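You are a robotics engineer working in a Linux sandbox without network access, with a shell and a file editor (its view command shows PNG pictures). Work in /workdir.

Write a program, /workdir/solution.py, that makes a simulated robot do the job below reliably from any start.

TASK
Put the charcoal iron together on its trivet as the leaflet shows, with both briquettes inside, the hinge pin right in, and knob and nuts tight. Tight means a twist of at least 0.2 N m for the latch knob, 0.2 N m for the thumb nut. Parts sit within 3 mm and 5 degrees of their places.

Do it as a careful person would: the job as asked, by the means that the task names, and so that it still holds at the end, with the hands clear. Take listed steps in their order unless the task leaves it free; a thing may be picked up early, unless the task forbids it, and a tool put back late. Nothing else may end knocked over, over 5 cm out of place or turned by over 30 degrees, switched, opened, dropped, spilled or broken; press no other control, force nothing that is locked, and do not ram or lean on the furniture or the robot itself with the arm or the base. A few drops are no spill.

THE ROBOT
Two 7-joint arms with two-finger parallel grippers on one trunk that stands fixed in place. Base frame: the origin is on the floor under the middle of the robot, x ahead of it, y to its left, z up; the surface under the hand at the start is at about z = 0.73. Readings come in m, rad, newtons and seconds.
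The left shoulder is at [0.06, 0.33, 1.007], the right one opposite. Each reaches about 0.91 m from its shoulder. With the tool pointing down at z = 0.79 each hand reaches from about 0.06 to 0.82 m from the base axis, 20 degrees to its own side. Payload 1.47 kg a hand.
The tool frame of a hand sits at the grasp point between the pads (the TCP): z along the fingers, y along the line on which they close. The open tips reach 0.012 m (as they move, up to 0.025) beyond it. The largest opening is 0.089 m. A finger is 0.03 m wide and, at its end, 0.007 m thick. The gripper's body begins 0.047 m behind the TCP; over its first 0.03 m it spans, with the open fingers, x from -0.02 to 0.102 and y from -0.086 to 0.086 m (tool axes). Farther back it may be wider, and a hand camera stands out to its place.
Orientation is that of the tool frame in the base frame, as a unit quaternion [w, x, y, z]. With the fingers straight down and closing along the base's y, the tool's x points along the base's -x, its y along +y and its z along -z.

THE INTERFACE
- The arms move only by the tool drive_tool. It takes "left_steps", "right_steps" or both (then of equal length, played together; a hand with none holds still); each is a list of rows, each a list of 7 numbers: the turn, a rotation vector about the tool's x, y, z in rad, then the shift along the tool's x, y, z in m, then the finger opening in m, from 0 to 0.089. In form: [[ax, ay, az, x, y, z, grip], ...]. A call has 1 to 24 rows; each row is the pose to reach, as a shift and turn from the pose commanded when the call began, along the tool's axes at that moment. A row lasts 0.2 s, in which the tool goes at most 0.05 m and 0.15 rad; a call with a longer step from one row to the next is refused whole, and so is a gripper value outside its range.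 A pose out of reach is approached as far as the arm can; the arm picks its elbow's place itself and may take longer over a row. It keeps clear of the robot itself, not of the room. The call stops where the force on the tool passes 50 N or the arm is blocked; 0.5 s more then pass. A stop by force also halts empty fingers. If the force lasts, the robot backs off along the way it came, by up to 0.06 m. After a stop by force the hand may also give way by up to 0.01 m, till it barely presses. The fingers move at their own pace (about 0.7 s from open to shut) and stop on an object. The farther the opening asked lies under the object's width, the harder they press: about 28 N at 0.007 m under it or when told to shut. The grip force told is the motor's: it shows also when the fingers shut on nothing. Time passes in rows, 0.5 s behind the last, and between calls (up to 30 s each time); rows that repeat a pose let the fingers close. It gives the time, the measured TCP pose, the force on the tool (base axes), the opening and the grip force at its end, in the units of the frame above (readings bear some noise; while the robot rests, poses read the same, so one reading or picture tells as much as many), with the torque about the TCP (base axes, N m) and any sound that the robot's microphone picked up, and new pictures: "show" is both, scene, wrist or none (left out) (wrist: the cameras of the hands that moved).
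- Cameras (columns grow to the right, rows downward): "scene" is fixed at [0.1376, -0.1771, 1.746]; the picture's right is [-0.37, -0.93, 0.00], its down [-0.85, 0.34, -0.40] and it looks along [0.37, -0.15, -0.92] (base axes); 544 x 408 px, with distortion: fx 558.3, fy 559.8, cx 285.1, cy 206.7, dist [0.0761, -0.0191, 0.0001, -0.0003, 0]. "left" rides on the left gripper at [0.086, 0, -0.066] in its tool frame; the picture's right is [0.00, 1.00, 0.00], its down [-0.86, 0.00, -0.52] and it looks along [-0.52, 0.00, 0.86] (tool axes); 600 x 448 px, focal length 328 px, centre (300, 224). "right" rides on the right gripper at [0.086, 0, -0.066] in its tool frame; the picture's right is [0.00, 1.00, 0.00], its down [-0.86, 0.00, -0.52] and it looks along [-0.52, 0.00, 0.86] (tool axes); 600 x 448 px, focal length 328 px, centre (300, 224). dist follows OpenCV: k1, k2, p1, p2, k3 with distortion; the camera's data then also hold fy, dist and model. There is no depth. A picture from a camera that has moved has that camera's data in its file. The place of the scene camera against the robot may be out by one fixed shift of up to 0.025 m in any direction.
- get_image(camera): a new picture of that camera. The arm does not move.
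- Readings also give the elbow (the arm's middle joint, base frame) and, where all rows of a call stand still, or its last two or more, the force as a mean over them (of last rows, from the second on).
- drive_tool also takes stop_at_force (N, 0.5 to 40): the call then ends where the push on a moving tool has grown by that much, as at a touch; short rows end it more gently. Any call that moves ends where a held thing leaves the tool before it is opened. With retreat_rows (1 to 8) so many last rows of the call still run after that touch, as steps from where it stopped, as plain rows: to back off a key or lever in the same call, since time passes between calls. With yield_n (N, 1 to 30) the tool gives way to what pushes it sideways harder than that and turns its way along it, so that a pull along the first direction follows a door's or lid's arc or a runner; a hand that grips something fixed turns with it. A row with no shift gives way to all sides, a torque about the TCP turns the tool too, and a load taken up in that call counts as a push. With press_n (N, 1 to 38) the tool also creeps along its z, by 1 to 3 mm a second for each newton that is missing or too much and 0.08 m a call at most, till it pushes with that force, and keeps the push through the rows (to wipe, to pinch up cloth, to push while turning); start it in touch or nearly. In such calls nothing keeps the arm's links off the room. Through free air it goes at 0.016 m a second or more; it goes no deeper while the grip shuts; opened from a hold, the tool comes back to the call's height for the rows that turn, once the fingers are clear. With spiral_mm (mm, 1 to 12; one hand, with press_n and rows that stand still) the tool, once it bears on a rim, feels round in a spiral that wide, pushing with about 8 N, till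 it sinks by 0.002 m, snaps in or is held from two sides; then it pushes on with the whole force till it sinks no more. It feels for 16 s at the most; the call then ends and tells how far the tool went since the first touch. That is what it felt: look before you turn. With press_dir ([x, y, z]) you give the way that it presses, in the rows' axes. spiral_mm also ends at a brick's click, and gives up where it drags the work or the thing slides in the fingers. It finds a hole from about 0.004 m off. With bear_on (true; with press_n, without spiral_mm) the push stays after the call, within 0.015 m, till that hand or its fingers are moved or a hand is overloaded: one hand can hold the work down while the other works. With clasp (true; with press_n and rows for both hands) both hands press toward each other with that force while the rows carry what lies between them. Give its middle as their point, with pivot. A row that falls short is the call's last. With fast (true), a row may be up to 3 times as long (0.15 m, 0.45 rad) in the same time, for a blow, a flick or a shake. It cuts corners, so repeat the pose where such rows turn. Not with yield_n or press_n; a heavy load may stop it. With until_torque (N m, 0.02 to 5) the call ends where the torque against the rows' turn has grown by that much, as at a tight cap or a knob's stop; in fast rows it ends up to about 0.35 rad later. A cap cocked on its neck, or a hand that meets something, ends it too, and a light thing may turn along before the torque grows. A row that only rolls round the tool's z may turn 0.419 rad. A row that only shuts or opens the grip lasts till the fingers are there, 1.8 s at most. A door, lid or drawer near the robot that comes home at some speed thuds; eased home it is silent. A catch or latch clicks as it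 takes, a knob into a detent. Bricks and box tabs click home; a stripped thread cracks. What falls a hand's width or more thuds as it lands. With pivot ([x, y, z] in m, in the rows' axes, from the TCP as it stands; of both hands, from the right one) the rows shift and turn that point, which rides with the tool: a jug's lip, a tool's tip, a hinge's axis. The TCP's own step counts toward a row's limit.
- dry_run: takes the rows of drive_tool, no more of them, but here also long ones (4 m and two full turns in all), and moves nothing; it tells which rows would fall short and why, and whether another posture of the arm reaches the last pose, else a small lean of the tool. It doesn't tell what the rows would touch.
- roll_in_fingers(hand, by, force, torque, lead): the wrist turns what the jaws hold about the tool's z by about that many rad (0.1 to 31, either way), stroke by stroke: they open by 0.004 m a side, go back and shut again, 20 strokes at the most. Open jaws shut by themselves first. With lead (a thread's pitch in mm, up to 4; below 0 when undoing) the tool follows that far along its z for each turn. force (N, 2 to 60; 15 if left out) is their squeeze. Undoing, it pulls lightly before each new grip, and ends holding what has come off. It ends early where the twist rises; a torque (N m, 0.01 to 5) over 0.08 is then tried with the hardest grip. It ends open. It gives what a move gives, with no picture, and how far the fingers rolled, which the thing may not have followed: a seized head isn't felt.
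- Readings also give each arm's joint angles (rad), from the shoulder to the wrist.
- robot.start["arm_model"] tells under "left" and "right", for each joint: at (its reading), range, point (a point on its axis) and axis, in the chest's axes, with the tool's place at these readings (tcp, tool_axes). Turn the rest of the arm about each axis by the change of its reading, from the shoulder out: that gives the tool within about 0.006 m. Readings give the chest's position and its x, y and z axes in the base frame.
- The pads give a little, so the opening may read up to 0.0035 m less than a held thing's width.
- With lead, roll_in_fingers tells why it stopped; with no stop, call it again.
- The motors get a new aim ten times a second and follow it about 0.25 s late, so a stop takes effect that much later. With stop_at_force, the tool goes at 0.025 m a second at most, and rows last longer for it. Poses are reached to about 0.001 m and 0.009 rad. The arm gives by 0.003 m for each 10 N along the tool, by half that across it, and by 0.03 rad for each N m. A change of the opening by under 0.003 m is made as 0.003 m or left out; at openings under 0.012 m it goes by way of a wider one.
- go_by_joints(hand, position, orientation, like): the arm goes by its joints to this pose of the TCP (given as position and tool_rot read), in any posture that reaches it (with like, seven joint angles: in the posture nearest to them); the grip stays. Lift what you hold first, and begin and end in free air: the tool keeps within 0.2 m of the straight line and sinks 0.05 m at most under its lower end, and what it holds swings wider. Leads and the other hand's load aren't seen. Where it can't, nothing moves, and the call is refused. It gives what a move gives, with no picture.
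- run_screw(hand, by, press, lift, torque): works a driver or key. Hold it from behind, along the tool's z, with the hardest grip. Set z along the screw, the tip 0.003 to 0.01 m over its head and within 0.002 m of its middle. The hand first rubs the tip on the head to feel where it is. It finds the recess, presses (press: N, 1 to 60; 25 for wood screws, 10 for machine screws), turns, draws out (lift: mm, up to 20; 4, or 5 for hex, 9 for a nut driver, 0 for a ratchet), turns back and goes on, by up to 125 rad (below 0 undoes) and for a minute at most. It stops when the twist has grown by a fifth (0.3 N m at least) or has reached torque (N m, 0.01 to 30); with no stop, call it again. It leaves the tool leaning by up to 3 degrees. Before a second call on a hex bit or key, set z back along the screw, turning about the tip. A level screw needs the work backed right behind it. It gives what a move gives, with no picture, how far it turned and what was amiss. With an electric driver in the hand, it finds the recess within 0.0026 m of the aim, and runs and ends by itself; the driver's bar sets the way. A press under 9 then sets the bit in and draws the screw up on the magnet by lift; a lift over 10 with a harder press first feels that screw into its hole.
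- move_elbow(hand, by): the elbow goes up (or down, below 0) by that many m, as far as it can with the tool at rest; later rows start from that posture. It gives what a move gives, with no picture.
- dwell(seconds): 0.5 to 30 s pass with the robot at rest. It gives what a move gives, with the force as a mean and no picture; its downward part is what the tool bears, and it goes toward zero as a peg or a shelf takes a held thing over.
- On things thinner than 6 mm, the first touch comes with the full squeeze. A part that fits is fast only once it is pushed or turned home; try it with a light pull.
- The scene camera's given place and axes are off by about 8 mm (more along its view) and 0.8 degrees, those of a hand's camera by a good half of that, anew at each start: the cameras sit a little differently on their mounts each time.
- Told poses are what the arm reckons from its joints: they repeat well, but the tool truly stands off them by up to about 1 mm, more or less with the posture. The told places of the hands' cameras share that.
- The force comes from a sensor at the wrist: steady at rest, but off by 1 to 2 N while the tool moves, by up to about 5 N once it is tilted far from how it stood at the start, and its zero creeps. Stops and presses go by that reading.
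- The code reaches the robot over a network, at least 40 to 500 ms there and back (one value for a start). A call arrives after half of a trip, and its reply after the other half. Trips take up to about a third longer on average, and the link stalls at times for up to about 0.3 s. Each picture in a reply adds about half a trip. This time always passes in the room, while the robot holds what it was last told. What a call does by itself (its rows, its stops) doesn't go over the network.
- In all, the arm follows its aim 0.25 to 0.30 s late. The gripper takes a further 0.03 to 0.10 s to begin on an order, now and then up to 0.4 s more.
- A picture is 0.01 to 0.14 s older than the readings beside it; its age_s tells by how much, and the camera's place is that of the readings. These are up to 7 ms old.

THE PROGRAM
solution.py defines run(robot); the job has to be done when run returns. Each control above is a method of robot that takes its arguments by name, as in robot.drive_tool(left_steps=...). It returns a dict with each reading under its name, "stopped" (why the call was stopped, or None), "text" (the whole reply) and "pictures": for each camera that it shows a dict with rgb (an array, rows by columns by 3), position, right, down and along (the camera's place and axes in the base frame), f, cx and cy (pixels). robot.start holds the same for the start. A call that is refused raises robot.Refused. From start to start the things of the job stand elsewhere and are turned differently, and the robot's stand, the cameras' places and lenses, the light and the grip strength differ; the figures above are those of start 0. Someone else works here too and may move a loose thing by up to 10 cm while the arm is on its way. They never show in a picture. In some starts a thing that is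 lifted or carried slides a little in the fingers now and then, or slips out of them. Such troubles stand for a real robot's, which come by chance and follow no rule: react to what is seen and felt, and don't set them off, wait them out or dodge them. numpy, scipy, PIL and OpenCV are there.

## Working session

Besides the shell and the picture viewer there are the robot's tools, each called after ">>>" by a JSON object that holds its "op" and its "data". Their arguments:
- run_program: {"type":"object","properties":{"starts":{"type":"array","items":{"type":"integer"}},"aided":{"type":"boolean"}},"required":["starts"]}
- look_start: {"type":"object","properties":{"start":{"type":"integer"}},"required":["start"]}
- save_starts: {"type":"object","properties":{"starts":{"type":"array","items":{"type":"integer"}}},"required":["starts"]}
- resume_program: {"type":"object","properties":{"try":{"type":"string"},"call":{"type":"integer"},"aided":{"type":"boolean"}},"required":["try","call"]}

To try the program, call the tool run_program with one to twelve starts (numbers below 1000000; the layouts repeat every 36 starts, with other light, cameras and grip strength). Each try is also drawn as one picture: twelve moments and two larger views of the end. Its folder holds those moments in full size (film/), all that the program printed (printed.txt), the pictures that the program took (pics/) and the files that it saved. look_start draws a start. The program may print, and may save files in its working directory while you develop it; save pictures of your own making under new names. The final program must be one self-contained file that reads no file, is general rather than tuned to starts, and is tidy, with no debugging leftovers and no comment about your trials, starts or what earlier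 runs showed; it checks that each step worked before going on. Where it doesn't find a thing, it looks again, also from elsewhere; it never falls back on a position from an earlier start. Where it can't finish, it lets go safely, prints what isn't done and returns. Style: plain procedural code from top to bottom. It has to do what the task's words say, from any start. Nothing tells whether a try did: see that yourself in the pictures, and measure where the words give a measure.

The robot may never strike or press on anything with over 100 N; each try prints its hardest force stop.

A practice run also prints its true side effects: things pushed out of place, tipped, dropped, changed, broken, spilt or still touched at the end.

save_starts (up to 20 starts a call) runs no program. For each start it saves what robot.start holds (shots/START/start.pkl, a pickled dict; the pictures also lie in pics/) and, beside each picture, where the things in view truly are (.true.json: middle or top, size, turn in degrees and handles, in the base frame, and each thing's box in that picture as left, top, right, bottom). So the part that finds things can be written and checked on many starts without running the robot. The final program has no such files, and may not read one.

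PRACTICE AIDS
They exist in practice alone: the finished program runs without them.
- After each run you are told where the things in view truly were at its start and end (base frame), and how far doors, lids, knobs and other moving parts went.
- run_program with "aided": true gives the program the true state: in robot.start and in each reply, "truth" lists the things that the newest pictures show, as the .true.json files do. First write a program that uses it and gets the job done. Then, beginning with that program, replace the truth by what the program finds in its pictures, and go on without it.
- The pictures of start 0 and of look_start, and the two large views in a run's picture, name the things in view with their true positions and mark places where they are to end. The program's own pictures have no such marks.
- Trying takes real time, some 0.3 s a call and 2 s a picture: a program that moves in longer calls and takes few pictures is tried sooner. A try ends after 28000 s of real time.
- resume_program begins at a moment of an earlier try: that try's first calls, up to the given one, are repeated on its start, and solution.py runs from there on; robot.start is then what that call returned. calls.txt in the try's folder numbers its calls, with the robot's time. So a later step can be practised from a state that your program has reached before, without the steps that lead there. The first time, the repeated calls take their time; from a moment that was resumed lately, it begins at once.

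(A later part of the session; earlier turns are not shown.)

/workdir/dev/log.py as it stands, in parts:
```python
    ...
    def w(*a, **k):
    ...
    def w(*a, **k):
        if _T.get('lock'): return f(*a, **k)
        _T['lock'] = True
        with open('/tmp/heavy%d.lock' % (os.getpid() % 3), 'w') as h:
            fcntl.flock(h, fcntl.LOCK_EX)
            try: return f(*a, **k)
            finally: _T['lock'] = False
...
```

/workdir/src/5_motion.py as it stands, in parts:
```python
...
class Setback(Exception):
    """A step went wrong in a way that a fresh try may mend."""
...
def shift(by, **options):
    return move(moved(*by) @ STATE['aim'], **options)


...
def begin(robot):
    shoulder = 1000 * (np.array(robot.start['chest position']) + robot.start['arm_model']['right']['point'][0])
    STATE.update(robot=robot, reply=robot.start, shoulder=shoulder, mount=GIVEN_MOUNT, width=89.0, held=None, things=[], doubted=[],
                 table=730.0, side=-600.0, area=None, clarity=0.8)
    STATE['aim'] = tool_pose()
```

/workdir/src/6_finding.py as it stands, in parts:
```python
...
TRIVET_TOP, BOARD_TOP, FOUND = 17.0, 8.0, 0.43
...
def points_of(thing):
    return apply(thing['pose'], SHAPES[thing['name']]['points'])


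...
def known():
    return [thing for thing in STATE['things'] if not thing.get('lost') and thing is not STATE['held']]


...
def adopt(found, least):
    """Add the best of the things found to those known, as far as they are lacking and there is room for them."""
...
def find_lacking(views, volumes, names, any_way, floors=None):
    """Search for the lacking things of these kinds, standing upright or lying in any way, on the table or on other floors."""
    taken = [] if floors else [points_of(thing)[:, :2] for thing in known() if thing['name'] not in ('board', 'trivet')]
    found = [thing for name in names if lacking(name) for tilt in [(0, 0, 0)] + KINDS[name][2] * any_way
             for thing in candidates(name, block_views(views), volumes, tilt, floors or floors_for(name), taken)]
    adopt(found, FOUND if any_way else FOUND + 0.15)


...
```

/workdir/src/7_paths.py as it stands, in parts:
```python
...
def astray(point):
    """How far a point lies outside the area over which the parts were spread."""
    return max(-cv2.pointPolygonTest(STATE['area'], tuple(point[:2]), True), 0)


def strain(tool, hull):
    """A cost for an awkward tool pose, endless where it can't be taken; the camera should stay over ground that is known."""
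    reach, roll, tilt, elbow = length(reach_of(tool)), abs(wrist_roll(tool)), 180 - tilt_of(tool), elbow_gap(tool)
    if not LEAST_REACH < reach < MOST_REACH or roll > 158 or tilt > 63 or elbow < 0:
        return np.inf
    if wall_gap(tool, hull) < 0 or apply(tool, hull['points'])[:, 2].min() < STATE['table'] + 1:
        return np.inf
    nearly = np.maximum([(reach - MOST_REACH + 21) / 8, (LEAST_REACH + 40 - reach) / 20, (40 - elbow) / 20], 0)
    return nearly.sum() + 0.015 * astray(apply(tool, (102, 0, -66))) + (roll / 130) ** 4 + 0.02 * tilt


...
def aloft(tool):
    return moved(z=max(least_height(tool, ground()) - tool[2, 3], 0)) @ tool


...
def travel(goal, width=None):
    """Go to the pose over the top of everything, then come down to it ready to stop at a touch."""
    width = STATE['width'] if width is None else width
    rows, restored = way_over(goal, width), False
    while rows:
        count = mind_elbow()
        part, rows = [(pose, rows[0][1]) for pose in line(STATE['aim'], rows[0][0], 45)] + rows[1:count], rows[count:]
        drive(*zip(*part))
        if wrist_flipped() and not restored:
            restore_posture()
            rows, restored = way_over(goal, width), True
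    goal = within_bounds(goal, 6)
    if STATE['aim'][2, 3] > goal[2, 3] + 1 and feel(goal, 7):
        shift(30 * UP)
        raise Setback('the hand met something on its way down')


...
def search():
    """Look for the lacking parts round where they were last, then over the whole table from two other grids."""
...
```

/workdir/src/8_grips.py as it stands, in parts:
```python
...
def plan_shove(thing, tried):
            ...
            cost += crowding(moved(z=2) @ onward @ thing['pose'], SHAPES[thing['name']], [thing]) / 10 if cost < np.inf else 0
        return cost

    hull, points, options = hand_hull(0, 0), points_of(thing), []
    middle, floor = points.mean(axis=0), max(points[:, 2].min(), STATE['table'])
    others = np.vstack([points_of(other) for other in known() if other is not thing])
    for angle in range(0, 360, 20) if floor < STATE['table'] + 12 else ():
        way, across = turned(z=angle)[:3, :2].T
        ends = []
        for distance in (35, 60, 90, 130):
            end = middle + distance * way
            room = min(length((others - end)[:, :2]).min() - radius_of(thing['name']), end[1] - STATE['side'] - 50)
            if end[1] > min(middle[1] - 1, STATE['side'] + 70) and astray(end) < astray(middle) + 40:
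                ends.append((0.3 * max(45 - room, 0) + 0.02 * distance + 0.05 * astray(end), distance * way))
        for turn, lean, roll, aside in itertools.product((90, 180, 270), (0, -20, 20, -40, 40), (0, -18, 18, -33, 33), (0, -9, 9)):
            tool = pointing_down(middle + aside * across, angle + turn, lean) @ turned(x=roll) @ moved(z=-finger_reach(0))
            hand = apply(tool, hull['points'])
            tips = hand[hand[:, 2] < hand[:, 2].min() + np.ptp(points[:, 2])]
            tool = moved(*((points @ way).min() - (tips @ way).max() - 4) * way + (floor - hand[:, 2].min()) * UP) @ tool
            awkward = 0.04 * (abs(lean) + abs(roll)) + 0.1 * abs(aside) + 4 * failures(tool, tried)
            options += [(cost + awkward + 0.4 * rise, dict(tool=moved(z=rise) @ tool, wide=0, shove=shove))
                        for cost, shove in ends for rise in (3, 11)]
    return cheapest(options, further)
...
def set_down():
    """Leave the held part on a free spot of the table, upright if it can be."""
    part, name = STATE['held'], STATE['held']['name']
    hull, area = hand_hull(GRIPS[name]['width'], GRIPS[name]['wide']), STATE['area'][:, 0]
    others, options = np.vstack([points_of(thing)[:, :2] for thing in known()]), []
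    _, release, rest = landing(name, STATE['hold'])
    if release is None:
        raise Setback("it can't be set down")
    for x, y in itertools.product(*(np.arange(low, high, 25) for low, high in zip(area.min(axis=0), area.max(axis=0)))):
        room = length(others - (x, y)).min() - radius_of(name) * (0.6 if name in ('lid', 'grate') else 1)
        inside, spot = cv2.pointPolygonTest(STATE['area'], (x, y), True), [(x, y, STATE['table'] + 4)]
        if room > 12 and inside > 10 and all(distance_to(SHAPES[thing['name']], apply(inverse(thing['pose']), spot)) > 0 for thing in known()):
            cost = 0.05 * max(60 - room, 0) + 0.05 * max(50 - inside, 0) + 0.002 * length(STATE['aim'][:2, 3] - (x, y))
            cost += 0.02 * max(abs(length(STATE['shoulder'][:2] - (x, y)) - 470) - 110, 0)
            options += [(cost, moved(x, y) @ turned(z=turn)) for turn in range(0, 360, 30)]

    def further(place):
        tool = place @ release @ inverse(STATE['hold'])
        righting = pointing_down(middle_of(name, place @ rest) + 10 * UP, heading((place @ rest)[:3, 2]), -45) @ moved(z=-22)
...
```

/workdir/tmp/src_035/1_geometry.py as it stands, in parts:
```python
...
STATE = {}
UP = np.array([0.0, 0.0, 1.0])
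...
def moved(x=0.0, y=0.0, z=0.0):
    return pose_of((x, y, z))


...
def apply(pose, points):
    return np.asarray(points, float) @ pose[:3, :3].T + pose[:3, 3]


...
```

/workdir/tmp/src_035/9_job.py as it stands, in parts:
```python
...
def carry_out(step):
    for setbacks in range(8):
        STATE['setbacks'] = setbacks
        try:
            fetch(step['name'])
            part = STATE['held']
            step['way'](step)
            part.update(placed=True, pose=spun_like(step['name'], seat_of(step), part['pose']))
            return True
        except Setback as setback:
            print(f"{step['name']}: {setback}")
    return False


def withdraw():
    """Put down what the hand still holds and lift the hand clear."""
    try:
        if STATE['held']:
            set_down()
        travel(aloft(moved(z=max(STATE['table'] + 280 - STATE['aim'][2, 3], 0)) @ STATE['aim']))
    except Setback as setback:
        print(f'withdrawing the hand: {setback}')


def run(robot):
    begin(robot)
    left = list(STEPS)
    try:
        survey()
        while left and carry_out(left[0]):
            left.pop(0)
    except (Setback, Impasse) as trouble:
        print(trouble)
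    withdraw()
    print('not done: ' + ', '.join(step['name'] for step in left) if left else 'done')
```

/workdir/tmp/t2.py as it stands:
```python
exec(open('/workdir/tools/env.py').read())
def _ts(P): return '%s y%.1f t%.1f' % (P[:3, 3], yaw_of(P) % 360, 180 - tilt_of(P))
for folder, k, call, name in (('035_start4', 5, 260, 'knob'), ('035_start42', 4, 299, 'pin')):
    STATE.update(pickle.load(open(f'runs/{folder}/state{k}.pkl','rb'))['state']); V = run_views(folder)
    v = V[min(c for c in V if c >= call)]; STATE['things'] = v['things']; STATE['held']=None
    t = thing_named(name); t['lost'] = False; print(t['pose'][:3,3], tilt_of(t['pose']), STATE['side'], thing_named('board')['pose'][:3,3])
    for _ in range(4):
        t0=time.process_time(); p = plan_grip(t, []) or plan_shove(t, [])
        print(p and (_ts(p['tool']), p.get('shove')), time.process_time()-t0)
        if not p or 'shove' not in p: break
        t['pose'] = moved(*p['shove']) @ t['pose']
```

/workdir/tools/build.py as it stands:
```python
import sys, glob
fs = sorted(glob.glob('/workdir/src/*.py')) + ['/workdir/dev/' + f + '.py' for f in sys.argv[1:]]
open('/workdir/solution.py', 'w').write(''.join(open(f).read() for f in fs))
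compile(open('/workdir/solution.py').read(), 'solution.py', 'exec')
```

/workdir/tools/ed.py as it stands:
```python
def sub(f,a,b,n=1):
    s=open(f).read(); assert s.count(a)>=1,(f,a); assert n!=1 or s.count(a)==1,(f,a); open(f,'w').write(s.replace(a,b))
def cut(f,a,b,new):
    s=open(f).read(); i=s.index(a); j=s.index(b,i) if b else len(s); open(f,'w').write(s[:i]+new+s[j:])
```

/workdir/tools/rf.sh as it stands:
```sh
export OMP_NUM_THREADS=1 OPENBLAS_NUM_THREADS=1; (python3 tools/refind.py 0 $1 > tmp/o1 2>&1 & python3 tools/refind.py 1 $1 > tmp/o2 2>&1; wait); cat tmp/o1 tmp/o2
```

```bash
cd /workdir && python3 - <<'E'
import sys; sys.path.insert(0,'tools')
from ed import *
sub('src/6_finding.py', "    adopt(found, FOUND if any_way else FOUND + 0.15)\n", "    adopt(found, FOUND - 0.08 if volumes[0]['past'] else FOUND if any_way else FOUND + 0.15)\n")
E
sh tools/st.sh; (sh tools/rf.sh > tmp/rf.out 2>&1 &)
```

```text
0 14 tab 729.0 side -360 26s bod 0.94 gra 0.89 han 0.73 lid 0.62 nut 1.00 nut 0.94 pil 0.84 bri 0.80 bri 0.79 pil 0.78 kno 0.74 pin 0.53
1 14 tab 729.4 side -360 23s bod 1.01 gra 0.98 han 0.87 lid 0.61 nut 0.96 nut 0.95 pil 0.95 kno 0.89 pil 0.88 bri 0.85 bri 0.77 pin 0.70
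2 14 tab 728.6 side -360 29s bod 1.00 gra 0.96 han 0.89 lid 0.62 pil 1.01 nut 0.92 nut 0.90 pil 0.89 bri 0.88 bri 0.81 kno 0.78 pin 0.71
3 14 tab 728.5 side -361 31s bod 1.17 gra 1.15 han 0.89 lid 0.73 nut 1.10 pil 1.05 nut 1.04 pil 1.02 bri 0.95 bri 0.94 kno 0.93 pin 0.70
4 14 tab 728.7 side -361 30s bod 1.07 gra 1.10 han 0.97 lid 0.73 nut 1.10 pil 1.07 nut 1.03 pil 1.03 bri 0.98 bri 0.96 pin 0.76 kno 0.69/t8(9)
5 14 tab 729.1 side -361 29s bod 1.10 han 0.98 gra 0.98 lid 0.73 pil 1.18 pil 1.12 nut 1.05 nut 1.03 bri 0.92 pin 0.92 bri 0.91 kno 0.91
6 14 tab 729.0 side -360 26s bod 1.12 gra 1.06 han 0.93 lid 0.79 pil 1.08 pil 1.04 nut 0.89 bri 0.88 bri 0.87 kno 0.84 pin 0.69 nut 0.96/t53(49)
7 14 tab 729.6 side -360 23s bod 1.05 gra 1.07 han 0.89 lid 0.67 pil 1.05 pil 1.02 bri 0.97 bri 0.90 kno 0.88 pin 0.80 nut 0.77 nut 0.76
8 14 tab 728.5 side -360 28s bod 1.05 gra 0.99 han 0.90 lid 0.65 nut 1.16/t15(14) nut 1.15 pil 1.05 pil 0.97 bri 0.86 bri 0.84 kno 0.83 pin 0.67
9 14 tab 728.5 side -362 30s bod 0.89 gra 0.98 han 0.84 lid 0.66 nut 0.93 nut 0.90 pil 0.86 bri 0.82 bri 0.81 pil 0.79 kno 0.62 pin 0.61
10 14 tab 728.5 side -362 29s bod 0.94 gra 1.00 han 0.82 lid 0.71 nut 1.42 bri 0.91 pil 0.87 bri 0.87 pil 0.80 nut 0.79 pin 0.71 kno 0.66
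11 14 tab 728.9 side -361 29s bod 0.70 gra 0.73 han 0.54 lid 0.53 pil 0.90 pil 0.78 nut 0.77/t11(0) nut 0.74 bri 0.71 kno 0.68 bri 0.64 pin 0.55
```

```bash
cd /workdir && python3 - <<'E'
import sys; sys.path.insert(0,'tools')
from ed import *
sub('src/7_paths.py', '''    """How far a point lies outside the area over which the parts were spread."""
    return max(-cv2.pointPolygonTest(STATE['area'], tuple(point[:2]), True), 0)
''', '''    """How far a point lies outside the area over which the parts were spread; below 0 inside it."""
    return -cv2.pointPolygonTest(STATE['area'], tuple(point[:2]), True)
''')
sub('src/7_paths.py', "0.015 * astray(apply(tool, (102, 0, -66)))", "0.015 * max(astray(apply(tool, (102, 0, -66))), 0)")
sub('src/7_paths.py', """        shift(30 * UP)
        raise Setback('the hand met something on its way down')
""", """        STATE['bumps'].append(goal[:2, 3])
        shift(30 * UP)
        raise Setback('the hand met something on its way down')
""")
sub('src/5_motion.py', "doubted=[],\n", "doubted=[], bumps=[],\n")
sub('src/8_grips.py', """            if end[1] > min(middle[1] - 1, STATE['side'] + 70) and astray(end) < astray(middle) + 40:
                ends.append((0.3 * max(45 - room, 0) + 0.02 * distance + 0.05 * astray(end), distance * way))
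""", """            if end[1] > min(middle[1] - 1, STATE['side'] + 70) and astray(end) < max(astray(middle) + 30, 0):
                ends.append((0.3 * max(45 - room, 0) + 0.04 * distance + 0.1 * max(astray(end) + 50, 0) + rolling, distance * way))
""")
sub('src/8_grips.py', """        ends = []
""", """        ends, rolling = [], 6 * abs(across @ thing['pose'][:3, 2])
""")
sub('src/8_grips.py', """    others, options = np.vstack([points_of(thing)[:, :2] for thing in known()]), []
""", """    others, options = np.vstack([points_of(thing)[:, :2] for thing in STATE['things'] if thing is not part] + STATE['bumps']), []
""")
sub('src/8_grips.py', "inside, spot = cv2.pointPolygonTest(STATE['area'], (x, y), True), [", "inside, spot = -astray((x, y)), [")
cut('src/9_job.py', "def withdraw():", "def run(", '''def withdraw():
    """Put down what the hand still holds and lift the hand clear."""
    for _ in range(4):
        try:
            if STATE['held']:
                set_down()
            travel(aloft(moved(z=max(STATE['table'] + 280 - STATE['aim'][2, 3], 0)) @ STATE['aim']))
            return
        except Setback as setback:
            print(f'withdrawing the hand: {setback}')


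''')
sub('src/9_job.py', "for setbacks in range(8):", "for setbacks in range(12):")
E
python3 tmp/t2.py; sleep 420; cat tmp/rf.out tmp/o1 tmp/o2
```

```text
[ 559.53 -552.25  748.26] 123.49635228789226 -604.0 [ 515.43 -465.15  728.32]
('[ 515.36 -566.31  756.69] y200.0 t18.0', array([122.16,  44.46,   0.  ])) 16.870255488
('[ 672.62 -504.51  763.4 ] y177.0 t35.5', None) 4.246509689
[ 494.86 -601.56  740.23] 0.00045864415129540293 -655.0 [ 464.16 -515.15  732.55]
('[ 455.65 -600.36  768.58] y180.0 t18.0', array([60.,  0.,  0.])) 110.147700758
('[ 539.3  -632.11  763.52] y246.3 t26.7', array([45.  , 77.94,  0.  ])) 4.525863320000013
('[ 579.35 -528.12  759.73] y192.4 t0.0', None) 0.21250265000000468
032_start1 411 0 6 pillar tilt 0 in 6 ok s0.59 d1 t0 23s
033_start10 80 0 6 knob tilt 90 in 6 ok s0.45 d2 t90 14s
033_start10 291 0 6 briquette tilt 90 in 6 WRONG s0.92 d65 t0 16s
033_start10 432 0 6 pillar tilt 90 in 6 ok s0.44 d1 t88 13s
033_start10 432 0 18 pillar tilt 90 in 10 ok s0.47 d1 t89 18s
033_start10 432 12 30 pillar tilt 90 in 13 ok s0.48 d1 t89 17s
033_start5 271 0 6 knob tilt 123 in 6 ok s0.58 d2 t124 15s
033_start5 421 0 6 knob tilt 90 in 6 WRONG s0.36 d6 t0 17s
033_start5 421 0 18 knob tilt 90 in 15 MISS  51s
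033_start5 421 12 30 knob tilt 90 in 15 MISS  45s
033_start5 604 0 6 knob tilt 121 in 6 ok s0.46 d2 t122 23s
033_start5 845 0 6 nut tilt 90 in 6 ok s0.47 d4 t83 17s
033_start5 857 0 6 nut tilt 90 in 4 WRONG s0.49 d198 t0 12s
033_start5 870 0 18 nut tilt 90 in 13 ok s0.39 d4 t50 17s
031_start11 154 0 6 lid tilt 116 in 6 MISS  104s
031_start5 50 0 6 grate tilt 122 in 6 MISS  88s
031_start5 50 0 18 grate tilt 122 in 18 MISS  150s
```

```bash
cd /workdir && sleep 500; pgrep -f refind | wc -l; cat tmp/o1 tmp/o2 | tail -n +15
```

```text
0
036_start45 604 0 6 knob tilt 90 in 6 MISS  49s
036_start45 604 0 18 knob tilt 90 in 12 ok s0.52 d1 t89 59s
{'ok': 39, 'WRONG': 3, 'MISS': 3}
031_start11 154 0 6 lid tilt 116 in 6 MISS  104s
031_start5 50 0 6 grate tilt 122 in 6 MISS  88s
031_start5 50 0 18 grate tilt 122 in 18 MISS  150s
031_start5 50 12 30 grate tilt 122 in 16 MISS  140s
033_start9 230 0 6 pillar tilt 90 in 4 ok s0.56 d0 t90 15s
036_start42 400 0 6 pillar tilt 0 in 2 WRONG s0.40 d17 t78 20s
036_start46 113 0 6 nut tilt 0 in 2 WRONG s1.25 d316 t11 2s
036_start46 310 0 6 pillar tilt 90 in 6 ok s0.42 d1 t89 12s
036_start46 327 0 18 pillar tilt 90 in 7 ok s0.55 d1 t89 18s
{'ok': 43, 'MISS': 4, 'WRONG': 2}
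```

```bash
cd /workdir && python3 tools/build.py log drop
```

```text
(no output)
```

>>> {"op": "run_program", "data": {"starts": [37,39,42,43,44], "aided": true}}

```text
start 37: the program ran to its end; ended at 2720 s after 1166 calls; force stops 0; side effects: ci coal1 on the floor; picture: runs/037_start37/film.png
truly, at the start (base frame, m): fire grate middle [0.632, -0.018, 0.754], turned -88.0 degrees; charcoal briquette middle [0.366, 0.024, 0.748], turned -61.0 degrees; charcoal briquette middle [0.377, -0.105, 0.748], turned -122.0 degrees; iron lid middle [0.665, -0.227, 0.783], turned -95.0 degrees; hinge pin middle [0.538, -0.52, 0.746], turned -90.0 degrees; handle pillar middle [0.361, -0.348, 0.758], turned 164.0 degrees; handle pillar middle [0.362, -0.203, 0.758], turned -101.0 degrees; wooden handle middle [0.546, -0.582, 0.743], turned -2.0 degrees; latch knob middle [0.504, -0.434, 0.753], turned -62.0 degrees; thumb nut middle [0.63, -0.398, 0.737], turned 112.0 degrees; thumb nut middle [0.726, -0.408, 0.737], turned 62.0 degrees; pressure screw middle [0.555, 0.115, 0.767], turned -90.0 degrees; wing nut middle [0.485, 0.145, 0.749], turned -90.0 degrees; spacer tube middle [0.63, 0.1, 0.764], turned -90.0 degrees; charcoal iron body middle [0.51, -0.243, 0.791], turned -90.0 degrees; spacer tube middle [0.63, 0.15, 0.764], turned -90.0 degrees
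truly, at the end (base frame, m): fire grate middle [0.511, -0.235, 0.783], turned -90.0 degrees; charcoal briquette middle [0.51, -0.187, 0.788], turned -30.0 degrees; charcoal briquette middle [0.278, -0.559, 0.018], turned 8.0 degrees; iron lid middle [0.665, -0.227, 0.783], turned -95.0 degrees; handle pillar middle [0.362, -0.203, 0.758], turned -101.0 degrees; thumb nut middle [0.63, -0.398, 0.737], turned 112.0 degrees; thumb nut middle [0.726, -0.408, 0.737], turned 62.0 degrees; crank middle [0.372, 0.18, 0.741], turned 0.0 degrees; wing nut middle [0.485, 0.145, 0.749], turned -90.0 degrees; pressure screw middle [0.555, 0.115, 0.767], turned -90.0 degrees; wing nut middle [0.485, 0.23, 0.749], turned -90.0 degrees; thick washer middle [0.565, 0.185, 0.749], turned -90.0 degrees; upper roller middle [0.374, 0.49, 0.759], turned -180.0 degrees; spacer tube middle [0.63, 0.1, 0.764], turned -90.0 degrees; thick washer middle [0.565, 0.245, 0.749], turned -90.0 degrees; spacer tube middle [0.63, 0.15, 0.764], turned -90.0 degrees
briquette: it slipped out of the fingers
briquette: it slipped out of the fingers
briquette: there is no way to get at it
briquette: it isn't to be seen
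briquette: it isn't to be seen
briquette: it isn't to be seen
briquette: it isn't to be seen
briquette: it isn't to be seen
briquette: it isn't to be seen
briquette: it isn't where it was
briquette: there is no way to get at it
briquette: it isn't to be seen
briquette: it isn't to be seen
briquette: it isn't to be seen
not done: briquette, lid, pin, knob, pillar, pillar, handle, nut, nut

start 39: the program ran to its end; ended at 2214 s after 928 calls; force stops 0; side effects: none; picture: runs/037_start39/film.png
truly, at the start (base frame, m): fire grate middle [0.485, -0.032, 0.754], turned 85.0 degrees; charcoal briquette middle [0.375, -0.089, 0.748], turned 170.0 degrees; charcoal briquette middle [0.309, -0.067, 0.748], turned 110.0 degrees; iron lid middle [0.63, -0.217, 0.783], turned -91.0 degrees; hinge pin middle [0.487, -0.52, 0.746], turned -90.0 degrees; handle pillar middle [0.541, -0.333, 0.758], turned 69.0 degrees; handle pillar middle [0.574, -0.495, 0.758], turned 40.0 degrees; wooden handle middle [0.324, -0.334, 0.743], turned 34.0 degrees; latch knob middle [0.406, -0.505, 0.753], turned -19.0 degrees; thumb nut middle [0.486, -0.396, 0.745], turned 75.0 degrees; thumb nut middle [0.471, -0.451, 0.745], turned -62.0 degrees; pressure screw middle [0.505, 0.115, 0.767], turned -90.0 degrees; spacer tube middle [0.58, 0.1, 0.764], turned -90.0 degrees; charcoal iron body middle [0.46, -0.243, 0.791], turned -90.0 degrees; wing nut middle [0.435, 0.145, 0.749], turned -90.0 degrees; spacer tube middle [0.58, 0.15, 0.764], turned -90.0 degrees
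truly, at the end (base frame, m): fire grate middle [0.461, -0.235, 0.783], turned -90.0 degrees; charcoal briquette middle [0.442, -0.239, 0.818], turned -52.0 degrees; charcoal briquette middle [0.46, -0.186, 0.788], turned 30.0 degrees; iron lid middle [0.63, -0.217, 0.783], turned -91.0 degrees; handle pillar middle [0.541, -0.333, 0.758], turned 69.0 degrees; wooden handle middle [0.324, -0.334, 0.743], turned 34.0 degrees; pressure screw middle [0.505, 0.115, 0.767], turned -85.0 degrees; wing nut middle [0.435, 0.145, 0.749], turned -90.0 degrees; crank middle [0.322, 0.18, 0.741], turned 0.0 degrees; wing nut middle [0.435, 0.23, 0.749], turned -90.0 degrees; thick washer middle [0.515, 0.185, 0.749], turned -90.0 degrees; spacer tube middle [0.58, 0.1, 0.764], turned -90.0 degrees; spacer tube middle [0.58, 0.15, 0.764], turned -90.0 degrees; thick washer middle [0.515, 0.245, 0.749], turned -90.0 degrees; coil spring middle [0.58, 0.2, 0.753], turned -90.0 degrees; upper roller middle [0.324, 0.49, 0.759], turned 180.0 degrees
grate: it slipped out of the fingers
briquette: it slipped out of the fingers
briquette: it isn't to be seen
briquette: it isn't where it was
briquette: there is no way to get at it
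briquette: it isn't to be seen
briquette: it isn't to be seen
briquette: it isn't to be seen
briquette: it isn't to be seen
briquette: it isn't to be seen
briquette: it isn't to be seen
briquette: it isn't to be seen
briquette: it isn't to be seen
not done: briquette, lid, pin, knob, pillar, pillar, handle, nut, nut

start 42: the program ran to its end; ended at 2117 s after 917 calls; force stops 0; side effects: none; picture: runs/037_start42/film.png
truly, at the start (base frame, m): fire grate middle [0.452, -0.066, 0.754], turned -90.0 degrees; charcoal briquette middle [0.32, -0.042, 0.748], turned 178.0 degrees; charcoal briquette middle [0.313, -0.178, 0.748], turned 134.0 degrees; iron lid middle [0.591, -0.329, 0.783], turned -84.0 degrees; hinge pin middle [0.487, -0.57, 0.746], turned -90.0 degrees; handle pillar middle [0.341, -0.279, 0.758], turned 48.0 degrees; handle pillar middle [0.365, -0.372, 0.758], turned 72.0 degrees; wooden handle middle [0.298, -0.386, 0.743], turned -104.0 degrees; latch knob middle [0.405, -0.536, 0.753], turned 37.0 degrees; thumb nut middle [0.422, -0.434, 0.742], turned -69.0 degrees; thumb nut middle [0.458, -0.506, 0.745], turned 165.0 degrees; pressure screw middle [0.505, 0.065, 0.767], turned -90.0 degrees; charcoal iron body middle [0.46, -0.293, 0.791], turned -90.0 degrees; wing nut middle [0.435, 0.095, 0.749], turned -90.0 degrees; spacer tube middle [0.58, 0.05, 0.764], turned -90.0 degrees; crank middle [0.322, 0.13, 0.741], turned 0.0 degrees
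truly, at the end (base frame, m): fire grate middle [0.46, -0.286, 0.783], turned -90.0 degrees; charcoal briquette middle [0.46, -0.319, 0.788], turned 90.0 degrees; charcoal briquette middle [0.46, -0.237, 0.788], turned 150.0 degrees; iron lid middle [0.46, -0.293, 0.866], turned -90.0 degrees; hinge pin middle [0.452, -0.194, 0.822], turned -90.0 degrees; handle pillar middle [0.287, -0.277, 0.738], turned 80.0 degrees; handle pillar middle [0.365, -0.372, 0.758], turned 72.0 degrees; wooden handle middle [0.298, -0.386, 0.743], turned -104.0 degrees; latch knob middle [0.411, -0.404, 0.745], turned -1.0 degrees; thumb nut middle [0.422, -0.434, 0.742], turned -69.0 degrees; thumb nut middle [0.458, -0.506, 0.745], turned 165.0 degrees; pressure screw middle [0.505, 0.065, 0.767], turned -90.0 degrees; wing nut middle [0.435, 0.095, 0.749], turned -90.0 degrees; crank middle [0.322, 0.13, 0.741], turned 0.0 degrees; wing nut middle [0.435, 0.18, 0.749], turned -90.0 degrees; thick washer middle [0.515, 0.135, 0.749], turned -90.0 degrees
grate: it isn't where it was
grate: it slipped out of the fingers
grate: it doesn't lift
grate: it isn't where it was
briquette: it slipped out of the fingers
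briquette: it doesn't come down on its place
briquette: it slipped out of the fingers
lid: it slipped out of the fingers
knob: it slipped out of the fingers
knob: it isn't where it was
knob: it isn't where it was
knob: it isn't where it was
knob: it isn't where it was
knob: it isn't where it was
knob: it isn't where it was
knob: it isn't to be seen
knob: it isn't where it was
knob: it isn't to be seen
knob: it isn't to be seen
knob: it isn't to be seen
not done: knob, pillar, pillar, handle, nut, nut

start 43: the program ran to its end; ended at 1357 s after 422 calls; force stops 0; side effects: none; picture: runs/037_start43/film.png
truly, at the start (base frame, m): fire grate middle [0.597, -0.116, 0.754], turned -88.0 degrees; charcoal briquette middle [0.46, -0.122, 0.748], turned 157.0 degrees; charcoal briquette middle [0.441, -0.316, 0.748], turned 78.0 degrees; iron lid middle [0.703, -0.376, 0.783], turned 76.0 degrees; hinge pin middle [0.587, -0.62, 0.746], turned -90.0 degrees; handle pillar middle [0.452, -0.643, 0.758], turned 12.0 degrees; handle pillar middle [0.746, -0.568, 0.758], turned 127.0 degrees; wooden handle middle [0.421, -0.534, 0.743], turned 128.0 degrees; latch knob middle [0.523, -0.611, 0.753], turned -95.0 degrees; thumb nut middle [0.566, -0.515, 0.745], turned -81.0 degrees; thumb nut middle [0.533, -0.568, 0.745], turned -90.0 degrees; pressure screw middle [0.605, 0.015, 0.767], turned -90.0 degrees; wing nut middle [0.535, 0.045, 0.749], turned -90.0 degrees; crank middle [0.422, 0.08, 0.741], turned 0.0 degrees; charcoal iron body middle [0.56, -0.343, 0.791], turned -90.0 degrees; spacer tube middle [0.68, 0.0, 0.764], turned -90.0 degrees
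truly, at the end (base frame, m): fire grate middle [0.557, -0.295, 0.819], turned -98.0 degrees; charcoal briquette middle [0.46, -0.122, 0.748], turned 157.0 degrees; charcoal briquette middle [0.441, -0.316, 0.748], turned 78.0 degrees; iron lid middle [0.703, -0.376, 0.783], turned 76.0 degrees; hinge pin middle [0.587, -0.62, 0.746], turned -90.0 degrees; handle pillar middle [0.452, -0.643, 0.758], turned 12.0 degrees; handle pillar middle [0.746, -0.568, 0.758], turned 127.0 degrees; wooden handle middle [0.421, -0.534, 0.743], turned 128.0 degrees; latch knob middle [0.523, -0.611, 0.753], turned -95.0 degrees; thumb nut middle [0.566, -0.515, 0.745], turned -81.0 degrees; thumb nut middle [0.533, -0.568, 0.745], turned -90.0 degrees; crank middle [0.422, 0.08, 0.741], turned 0.0 degrees; wing nut middle [0.535, 0.045, 0.749], turned -90.0 degrees; pressure screw middle [0.605, 0.015, 0.767], turned -90.0 degrees; wing nut middle [0.535, 0.13, 0.749], turned -90.0 degrees; upper roller middle [0.424, 0.39, 0.759], turned 180.0 degrees
grate: it slipped out of the fingers
grate: it isn't where it was
grate: it isn't where it was
grate: there is no way to get at it
grate: it isn't where it was
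grate: it isn't where it was
grate: it isn't where it was
grate: there is no way to get at it
grate: it isn't where it was
grate: it isn't where it was
grate: it isn't where it was
grate: it isn't to be seen
not done: grate, briquette, briquette, lid, pin, knob, pillar, pillar, handle, nut, nut

start 44: the program ran to its end; ended at 1485 s after 801 calls; force stops 0; side effects: none; picture: runs/037_start44/film.png
truly, at the start (base frame, m): fire grate middle [0.6, -0.112, 0.754], turned 172.0 degrees; charcoal briquette middle [0.353, 0.034, 0.748], turned 13.0 degrees; charcoal briquette middle [0.427, -0.122, 0.748], turned 60.0 degrees; iron lid middle [0.66, -0.355, 0.783], turned -86.0 degrees; hinge pin middle [0.537, -0.57, 0.746], turned -90.0 degrees; handle pillar middle [0.375, -0.326, 0.758], turned 22.0 degrees; handle pillar middle [0.348, -0.518, 0.758], turned 49.0 degrees; wooden handle middle [0.382, -0.599, 0.743], turned -145.0 degrees; latch knob middle [0.48, -0.497, 0.753], turned -102.0 degrees; thumb nut middle [0.462, -0.43, 0.739], turned -98.0 degrees; thumb nut middle [0.403, -0.47, 0.737], turned 176.0 degrees; pressure screw middle [0.555, 0.065, 0.767], turned -90.0 degrees; wing nut middle [0.485, 0.095, 0.749], turned -90.0 degrees; spacer tube middle [0.63, 0.05, 0.764], turned -90.0 degrees; crank middle [0.372, 0.13, 0.741], turned 0.0 degrees; spacer tube middle [0.63, 0.1, 0.764], turned -90.0 degrees
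truly, at the end (base frame, m): fire grate middle [0.511, -0.285, 0.783], turned -90.0 degrees; charcoal briquette middle [0.511, -0.237, 0.788], turned -30.0 degrees; charcoal briquette middle [0.511, -0.318, 0.788], turned -30.0 degrees; iron lid middle [0.511, -0.292, 0.866], turned -90.0 degrees; hinge pin middle [0.503, -0.194, 0.822], turned -90.0 degrees; handle pillar middle [0.512, -0.33, 0.852], turned -158.0 degrees; handle pillar middle [0.512, -0.229, 0.852], turned 67.0 degrees; wooden handle middle [0.512, -0.279, 0.893], turned 90.0 degrees; latch knob middle [0.511, -0.376, 0.839], turned 170.0 degrees; thumb nut middle [0.512, -0.33, 0.913], turned 88.0 degrees; thumb nut middle [0.511, -0.23, 0.913], turned -107.0 degrees; charcoal iron body middle [0.511, -0.292, 0.791], turned -90.0 degrees; leaflet middle [0.844, -0.194, 0.863], turned -87.0 degrees; wing nut middle [0.485, 0.18, 0.749], turned -90.0 degrees; crank middle [0.372, 0.13, 0.741], turned 0.0 degrees; thick washer middle [0.565, 0.195, 0.749], turned -90.0 degrees
lid: it slipped out of the fingers
pillar: it slipped out of the fingers
handle: it slipped out of the fingers
nut: the hand met something
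nut: the hand met something
done
```

```bash
cd /workdir; for s in 37 39 42 43 44; do echo "#### $s"; grep -E "DROP|SETBACK|STOPPED|RESTORED|ASTRAY|LEANT|Trace|search ->|PUSH" runs/037_start$s/trace.txt | grep -v "slipped out\|held thing left\|fetch SETB" | uniq -f2 | cut -c1-140 | head -22; done
```

```text
#### 37
  82   168 DROP briquette [ 493.8 -196.3  848.8] y-90.0 t0.1
 154   332 search ->  lacking: briquette
 260   566 search -> briquette [355.8  82.6 746.3] y151.2 t90.3 s0.80 err [-0.3  0.1 -0.8] dy17.2 truetilt 90 lacking: briquette
 297   663 search -> briquette [ 467.8 -213.6  790.9] y-89.5 t90.0 s0.50 err [  33.8 -164.6   42.9] dy-28.5 truetilt 180 lacking: 
 410   907 search ->  lacking: briquette
 873  1998 search -> briquette [ 480.3 -550.7  774.2] y163.5 t92.1 s0.44 err [ -11.8 -365.4  -14.5] dy13.5 truetilt 180 lacking: 
 878  2034 sight SETBACK it isn't where it was
 893  2053 search -> briquette [ 470.5 -232.   772.1] y-134.2 t96.2 s0.40 err [-21.7 -43.7 -17.8] dy15.8 truetilt 180 lacking: 
 980  2258 search ->  lacking: briquette
#### 39
  56   121 DROP grate [ 474.9 -162.3  844. ] y-26.6 t0.4
  71   141 search -> grate [453.1  69.5 733.5] y0.0 t3.1 s1.08 err [-0.2  0.2 -0.6] dy0.0 truetilt 3 lacking: 
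 143   267 DROP briquette [ 463.3 -190.1  848.7] y-43.3 t0.4
 225   432 search ->  lacking: briquette
 244   485 search -> briquette [ 419.8 -343.6  779.6] y-142.0 t92.8 s0.46 err [  -4.2 -104.7  -39.2] dy-30.0 truetilt 146 lacking: 
 256   532 sight SETBACK it isn't where it was
 275   558 search -> briquette [ 499.3 -136.1  738. ] y-157.8 t19.4 s0.35 err [ 35.4  45.4 -33. ] dy-7.8 truetilt 0 lacking: 
 357   790 search ->  lacking: briquette
#### 42
  55   115 sight SETBACK it isn't where it was
  68   134 search -> grate [ 396.5 -105.5  728. ] y-96.3 t0.0 s1.06 err [ 0.5 -0.5 -2. ] dy-0.3 truetilt 0 lacking: 
  85   164 DROP grate [ 442.2 -286.1  843.4] y-90.3 t0.1
  99   183 search -> grate [ 367.1 -262.5  763.4] y-67.3 t135.3 s0.62 err [-1.5 -0.9 -2.6] dy-0.3 truetilt 136 lacking: 
 110   234 ASTRAY [ 0.1  5.5 -2.2] [-1.8 -0.1  0.9] [-11.4 -12.8  57.5 168.8 -74.   41.9  24.9]
 111   236 ASTRAY [-0.1 -4.9  2.9] [ 1.8  0.2 -1. ] [ -5.8 -20.5  51.5 170.5 -64.3  37.5  13.2]
 113   238 pick_up SETBACK it doesn't lift
 161   337 sight SETBACK it isn't where it was
 173   353 search -> grate [447.9 -61.9 727.8] y-23.5 t0.0 s1.10 err [-0.1 -0.9 -2.2] dy-0.5 truetilt 0 lacking: 
 215   427 DROP briquette [ 388.6 -209.2  848. ] y-68.2 t0.3
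 228   444 search -> briquette [ 284.2 -160.8  728. ] y35.2 t0.0 s0.72 err [ 0.2 -0.8 -2. ] dy0.2 truetilt 0 lacking: 
 332   614 search -> briquette [450.6 -98.9 728. ] y3.0 t0.0 s0.69 err [-0.4  0.1 -2. ] dy0.0 truetilt 0 lacking: 
 389   706 search -> lid [ 578.9 -241.2  728. ] y-83.6 t0.0 s0.59 err [-0.3 -0.2 -2. ] dy0.4 truetilt 0 lacking: 
 468   847 DROP knob [ 443.4 -385.9  926. ] y30.1 t0.3
 485   872 search -> knob [ 410.9 -403.9  728.2] y29.2 t0.0 s0.86 err [-0.1  0.1 -1.3] dy0.2 truetilt 0 lacking: 
 489   910 sight SETBACK it isn't where it was
 503   929 search -> knob [ 410.9 -403.9  728. ] y28.1 t0.0 s0.81 err [-0.1  0.1 -1.5] dy-0.9 truetilt 0 lacking: 
 507   967 sight SETBACK it isn't where it was
 521   986 search -> knob [ 410.9 -404.   728.1] y28.0 t0.0 s0.80 err [-0.1 -0.  -1.4] dy-1.0 truetilt 0 lacking: 
 525  1024 sight SETBACK it isn't where it was
 539  1044 search -> knob [ 411. -404.  728.] y148.5 t0.0 s0.78 err [ 0.  -0.  -1.5] dy-0.5 truetilt 0 lacking: 
 542  1081 sight SETBACK it isn't where it was
#### 43
  55   128 DROP grate [ 562.5 -315.3  844.5] y-89.7 t0.3
  69   153 search -> grate [ 811.3 -379.2  773.3] y-90.2 t121.8 s0.38 err [233.9 -84.6 -58.4] dy7.8 truetilt 37 lacking: 
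  76   211 sight SETBACK it isn't where it was
  89   233 search -> grate [ 689.4 -684.6  772.9] y2.9 t126.1 s0.51 err [ 132.4 -370.2  -60.3] dy100.9 truetilt 37 lacking: 
  91   268 sight SETBACK it isn't where it was
 104   289 search -> grate [ 557.3 -287.9  808.7] y-96.9 t146.4 s1.20 err [  1.7  20.3 -30.3] dy1.1 truetilt 37 lacking: 
 117   340 search -> grate [ 813.3 -245.8  765.7] y86.0 t122.5 s0.59 err [236.   48.8 -66.2] dy-176.0 truetilt 37 lacking: 
 124   393 sight SETBACK it isn't where it was
 186   564 search -> grate [ 218.6 -243.1  771.4] y-91.9 t126.2 s0.38 err [-319.1   51.9  -61.8] dy6.1 truetilt 37 lacking: 
 189   600 sight SETBACK it isn't where it was
 203   623 search -> grate [ 677.4 -212.   772.5] y-89.4 t123.0 s0.48 err [100.3  82.9 -59.6] dy8.6 truetilt 37 lacking: 
 208   662 sight SETBACK it isn't where it was
 247   762 search -> grate [ 556.2 -294.9  808. ] y-98.8 t143.2 s0.54 err [  1.1  14.3 -30.2] dy-0.8 truetilt 37 lacking: 
 260   813 search -> grate [ 808.8 -202.7  770.3] y-91.3 t122.5 s0.64 err [231.5  91.9 -61.6] dy6.7 truetilt 37 lacking: 
 267   868 sight SETBACK it isn't where it was
 332  1044 search -> grate [ 219.5 -244.   772.7] y-93.7 t126.1 s0.48 err [-318.1   51.   -60.5] dy4.3 truetilt 37 lacking: 
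 335  1081 sight SETBACK it isn't where it was
 348  1103 search -> grate [ 676.3 -184.4  771.6] y-90.8 t122.8 s0.66 err [ 99.1 110.6 -60.4] dy7.2 truetilt 37 lacking: 
 354  1143 sight SETBACK it isn't where it was
 420  1324 search ->  lacking: grate
#### 44
 143   267 DROP lid [ 605.9 -246.3  832.5] y-87.0 t0.2
 159   291 search -> lid [ 653.4 -269.   728.6] y-85.5 t0.0 s0.64 err [ 0.3 -0.2 -1.4] dy0.5 truetilt 0 lacking: 
 408   720 DROP pillar [ 510.5 -275.5  931.2] y-0.6 t0.1
 424   749 search -> pillar [ 365.9 -244.2  738. ] y141.3 t92.3 s0.58 err [-0.3 -0.7 -1.2] dy0.3 truetilt 90 lacking: 
 494   894 DROP handle [ 418.6 -429.7  845.5] y-31.4 t0.3
 510   915 search -> handle [ 356.5 -614.   729.1] y149.1 t0.0 s0.78 err [ 0.5  0.  -0.9] dy0.1 truetilt 0 lacking: 
```

```bash
cd /workdir && python3 - <<'E'
import glob,re
for f in sorted(glob.glob('runs/0[23]*_start*/moves.txt')):
    if f.split('/')[1][:3] in ('031','037'): continue
    L=open(f).read().split('\n'); last=None; n=0
    for i,l in enumerate(L):
        if 'pick_up/set_grip' in l: last=i; n+=1
        m=re.search(r' w(\d+\.\d) ',l)
        if last is not None and i>last and ('left the tool' in l):
            g=L[last].split(); p=l.split()
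            pos=lambda s:re.search(r'\[[^\]]*\]',s)[0]
            print(f.split('/')[1], 'pick',n, 'w',re.search(r' w(\S+)',L[last])[1],'calls+%d'%(i-last),'dt %.1f (prev %.1f)'%(float(p[1])-float(g[1]),float(L[i-1].split()[1])-float(g[1])),p[2][-28:],pos(L[last]),pos(l)); last=None
E
awk '$1>=485 && $1<=507' runs/037_start42/trace.txt | cut -c1-150
```

```text
024_start0 pick 4 w 12.1 calls+3 dt 4.0 (prev 2.5) find_hole/hover/travel/glide [ 590.5 -327.5  768.2] [ 589.6 -328.4  896.4]
024_start0 pick 7 w 26.4 calls+3 dt 4.9 (prev 2.5) fetch/set_down/travel/glide [ 581.4 -604.2  758.9] [ 581.5 -604.   964.9]
025_start0 pick 6 w 12.1 calls+3 dt 4.2 (prev 2.9) find_hole/hover/travel/glide [ 459.9 -281.1  851.1] [ 460.1 -281.2  898.5]
025_start2 pick 5 w 12.0 calls+2 dt 2.5 (prev 2.0) fetch/take_view [ 653.1 -209.1  767.1] [ 652.9 -209.4  787.6]
025_start4 pick 7 w 12.0 calls+1 dt 1.8 (prev 0.0) fetch/pick_up/feel/move [ 510.2 -231.   851. ] [ 510.9 -230.8  871. ]
025_start8 pick 2 w 34.5 calls+4 dt 6.4 (prev 4.6) ay_inside/hover/travel/glide [352.2  34.4 774. ] [ 418.7 -146.   904.5]
025_start9 pick 9 w 12.1 calls+3 dt 3.7 (prev 2.6) find_hole/hover/travel/glide [ 511.  -282.   850.8] [ 511.1 -282.2  897.7]
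032_start4 pick 8 w 17.9 calls+1 dt 2.6 (prev 0.0) fetch/pick_up/feel/move [ 675.9 -141.6  789.9] [ 676.6 -141.5  812. ]
032_start4 pick 10 w 16.9 calls+3 dt 4.8 (prev 2.8) ip_on/find_hole/hover/travel [ 372.3 -440.   790. ] [ 431.7 -393.3  891.1]
033_start5 pick 6 w 26.5 calls+3 dt 7.8 (prev 2.8) _awk/fetch/set_down/travel [596.2 -29.9 759.2] [582.1 -21.3 799.9]
035_start4 pick 6 w 26.5 calls+3 dt 11.8 (prev 2.7) fetch/set_down/travel [ 447.5 -559.7  758.7] [ 447.5 -554.5  854.2]
036_start42 pick 7 w 17.9 calls+6 dt 11.0 (prev 9.8) wk/set_down/travel/feel/move [ 543.  -138.4  788.4] [ 518.9 -140.1  889.9]
036_start45 pick 6 w 18.0 calls+3 dt 5.2 (prev 3.2) _awk/set_down/travel [ 405.4 -359.5  789.8] [ 404.6 -358.8  886.4]
 485   872 search -> knob [ 410.9 -403.9  728.2] y29.2 t0.0 s0.86 err [-0.1  0.1 -1.3] dy0.2 truetilt 0 lacking: 
 485   872 plan_grip -> NONE
 485   872 plan_shove -> knob tool [ 421.1 -557.   775.1] y291.8 t43.2 by [-6.1 34.5  0. ]
 489   910 sight SETBACK it isn't where it was
 489   910 search for knob
 503   929 search -> knob [ 410.9 -403.9  728. ] y28.1 t0.0 s0.81 err [-0.1  0.1 -1.5] dy-0.9 truetilt 0 lacking: 
 503   929 plan_grip -> NONE
 503   929 plan_shove -> knob tool [ 421.2 -557.1  774.9] y291.8 t43.2 by [-6.1 34.5  0. ]
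 507   967 sight SETBACK it isn't where it was
 507   967 search for knob
```

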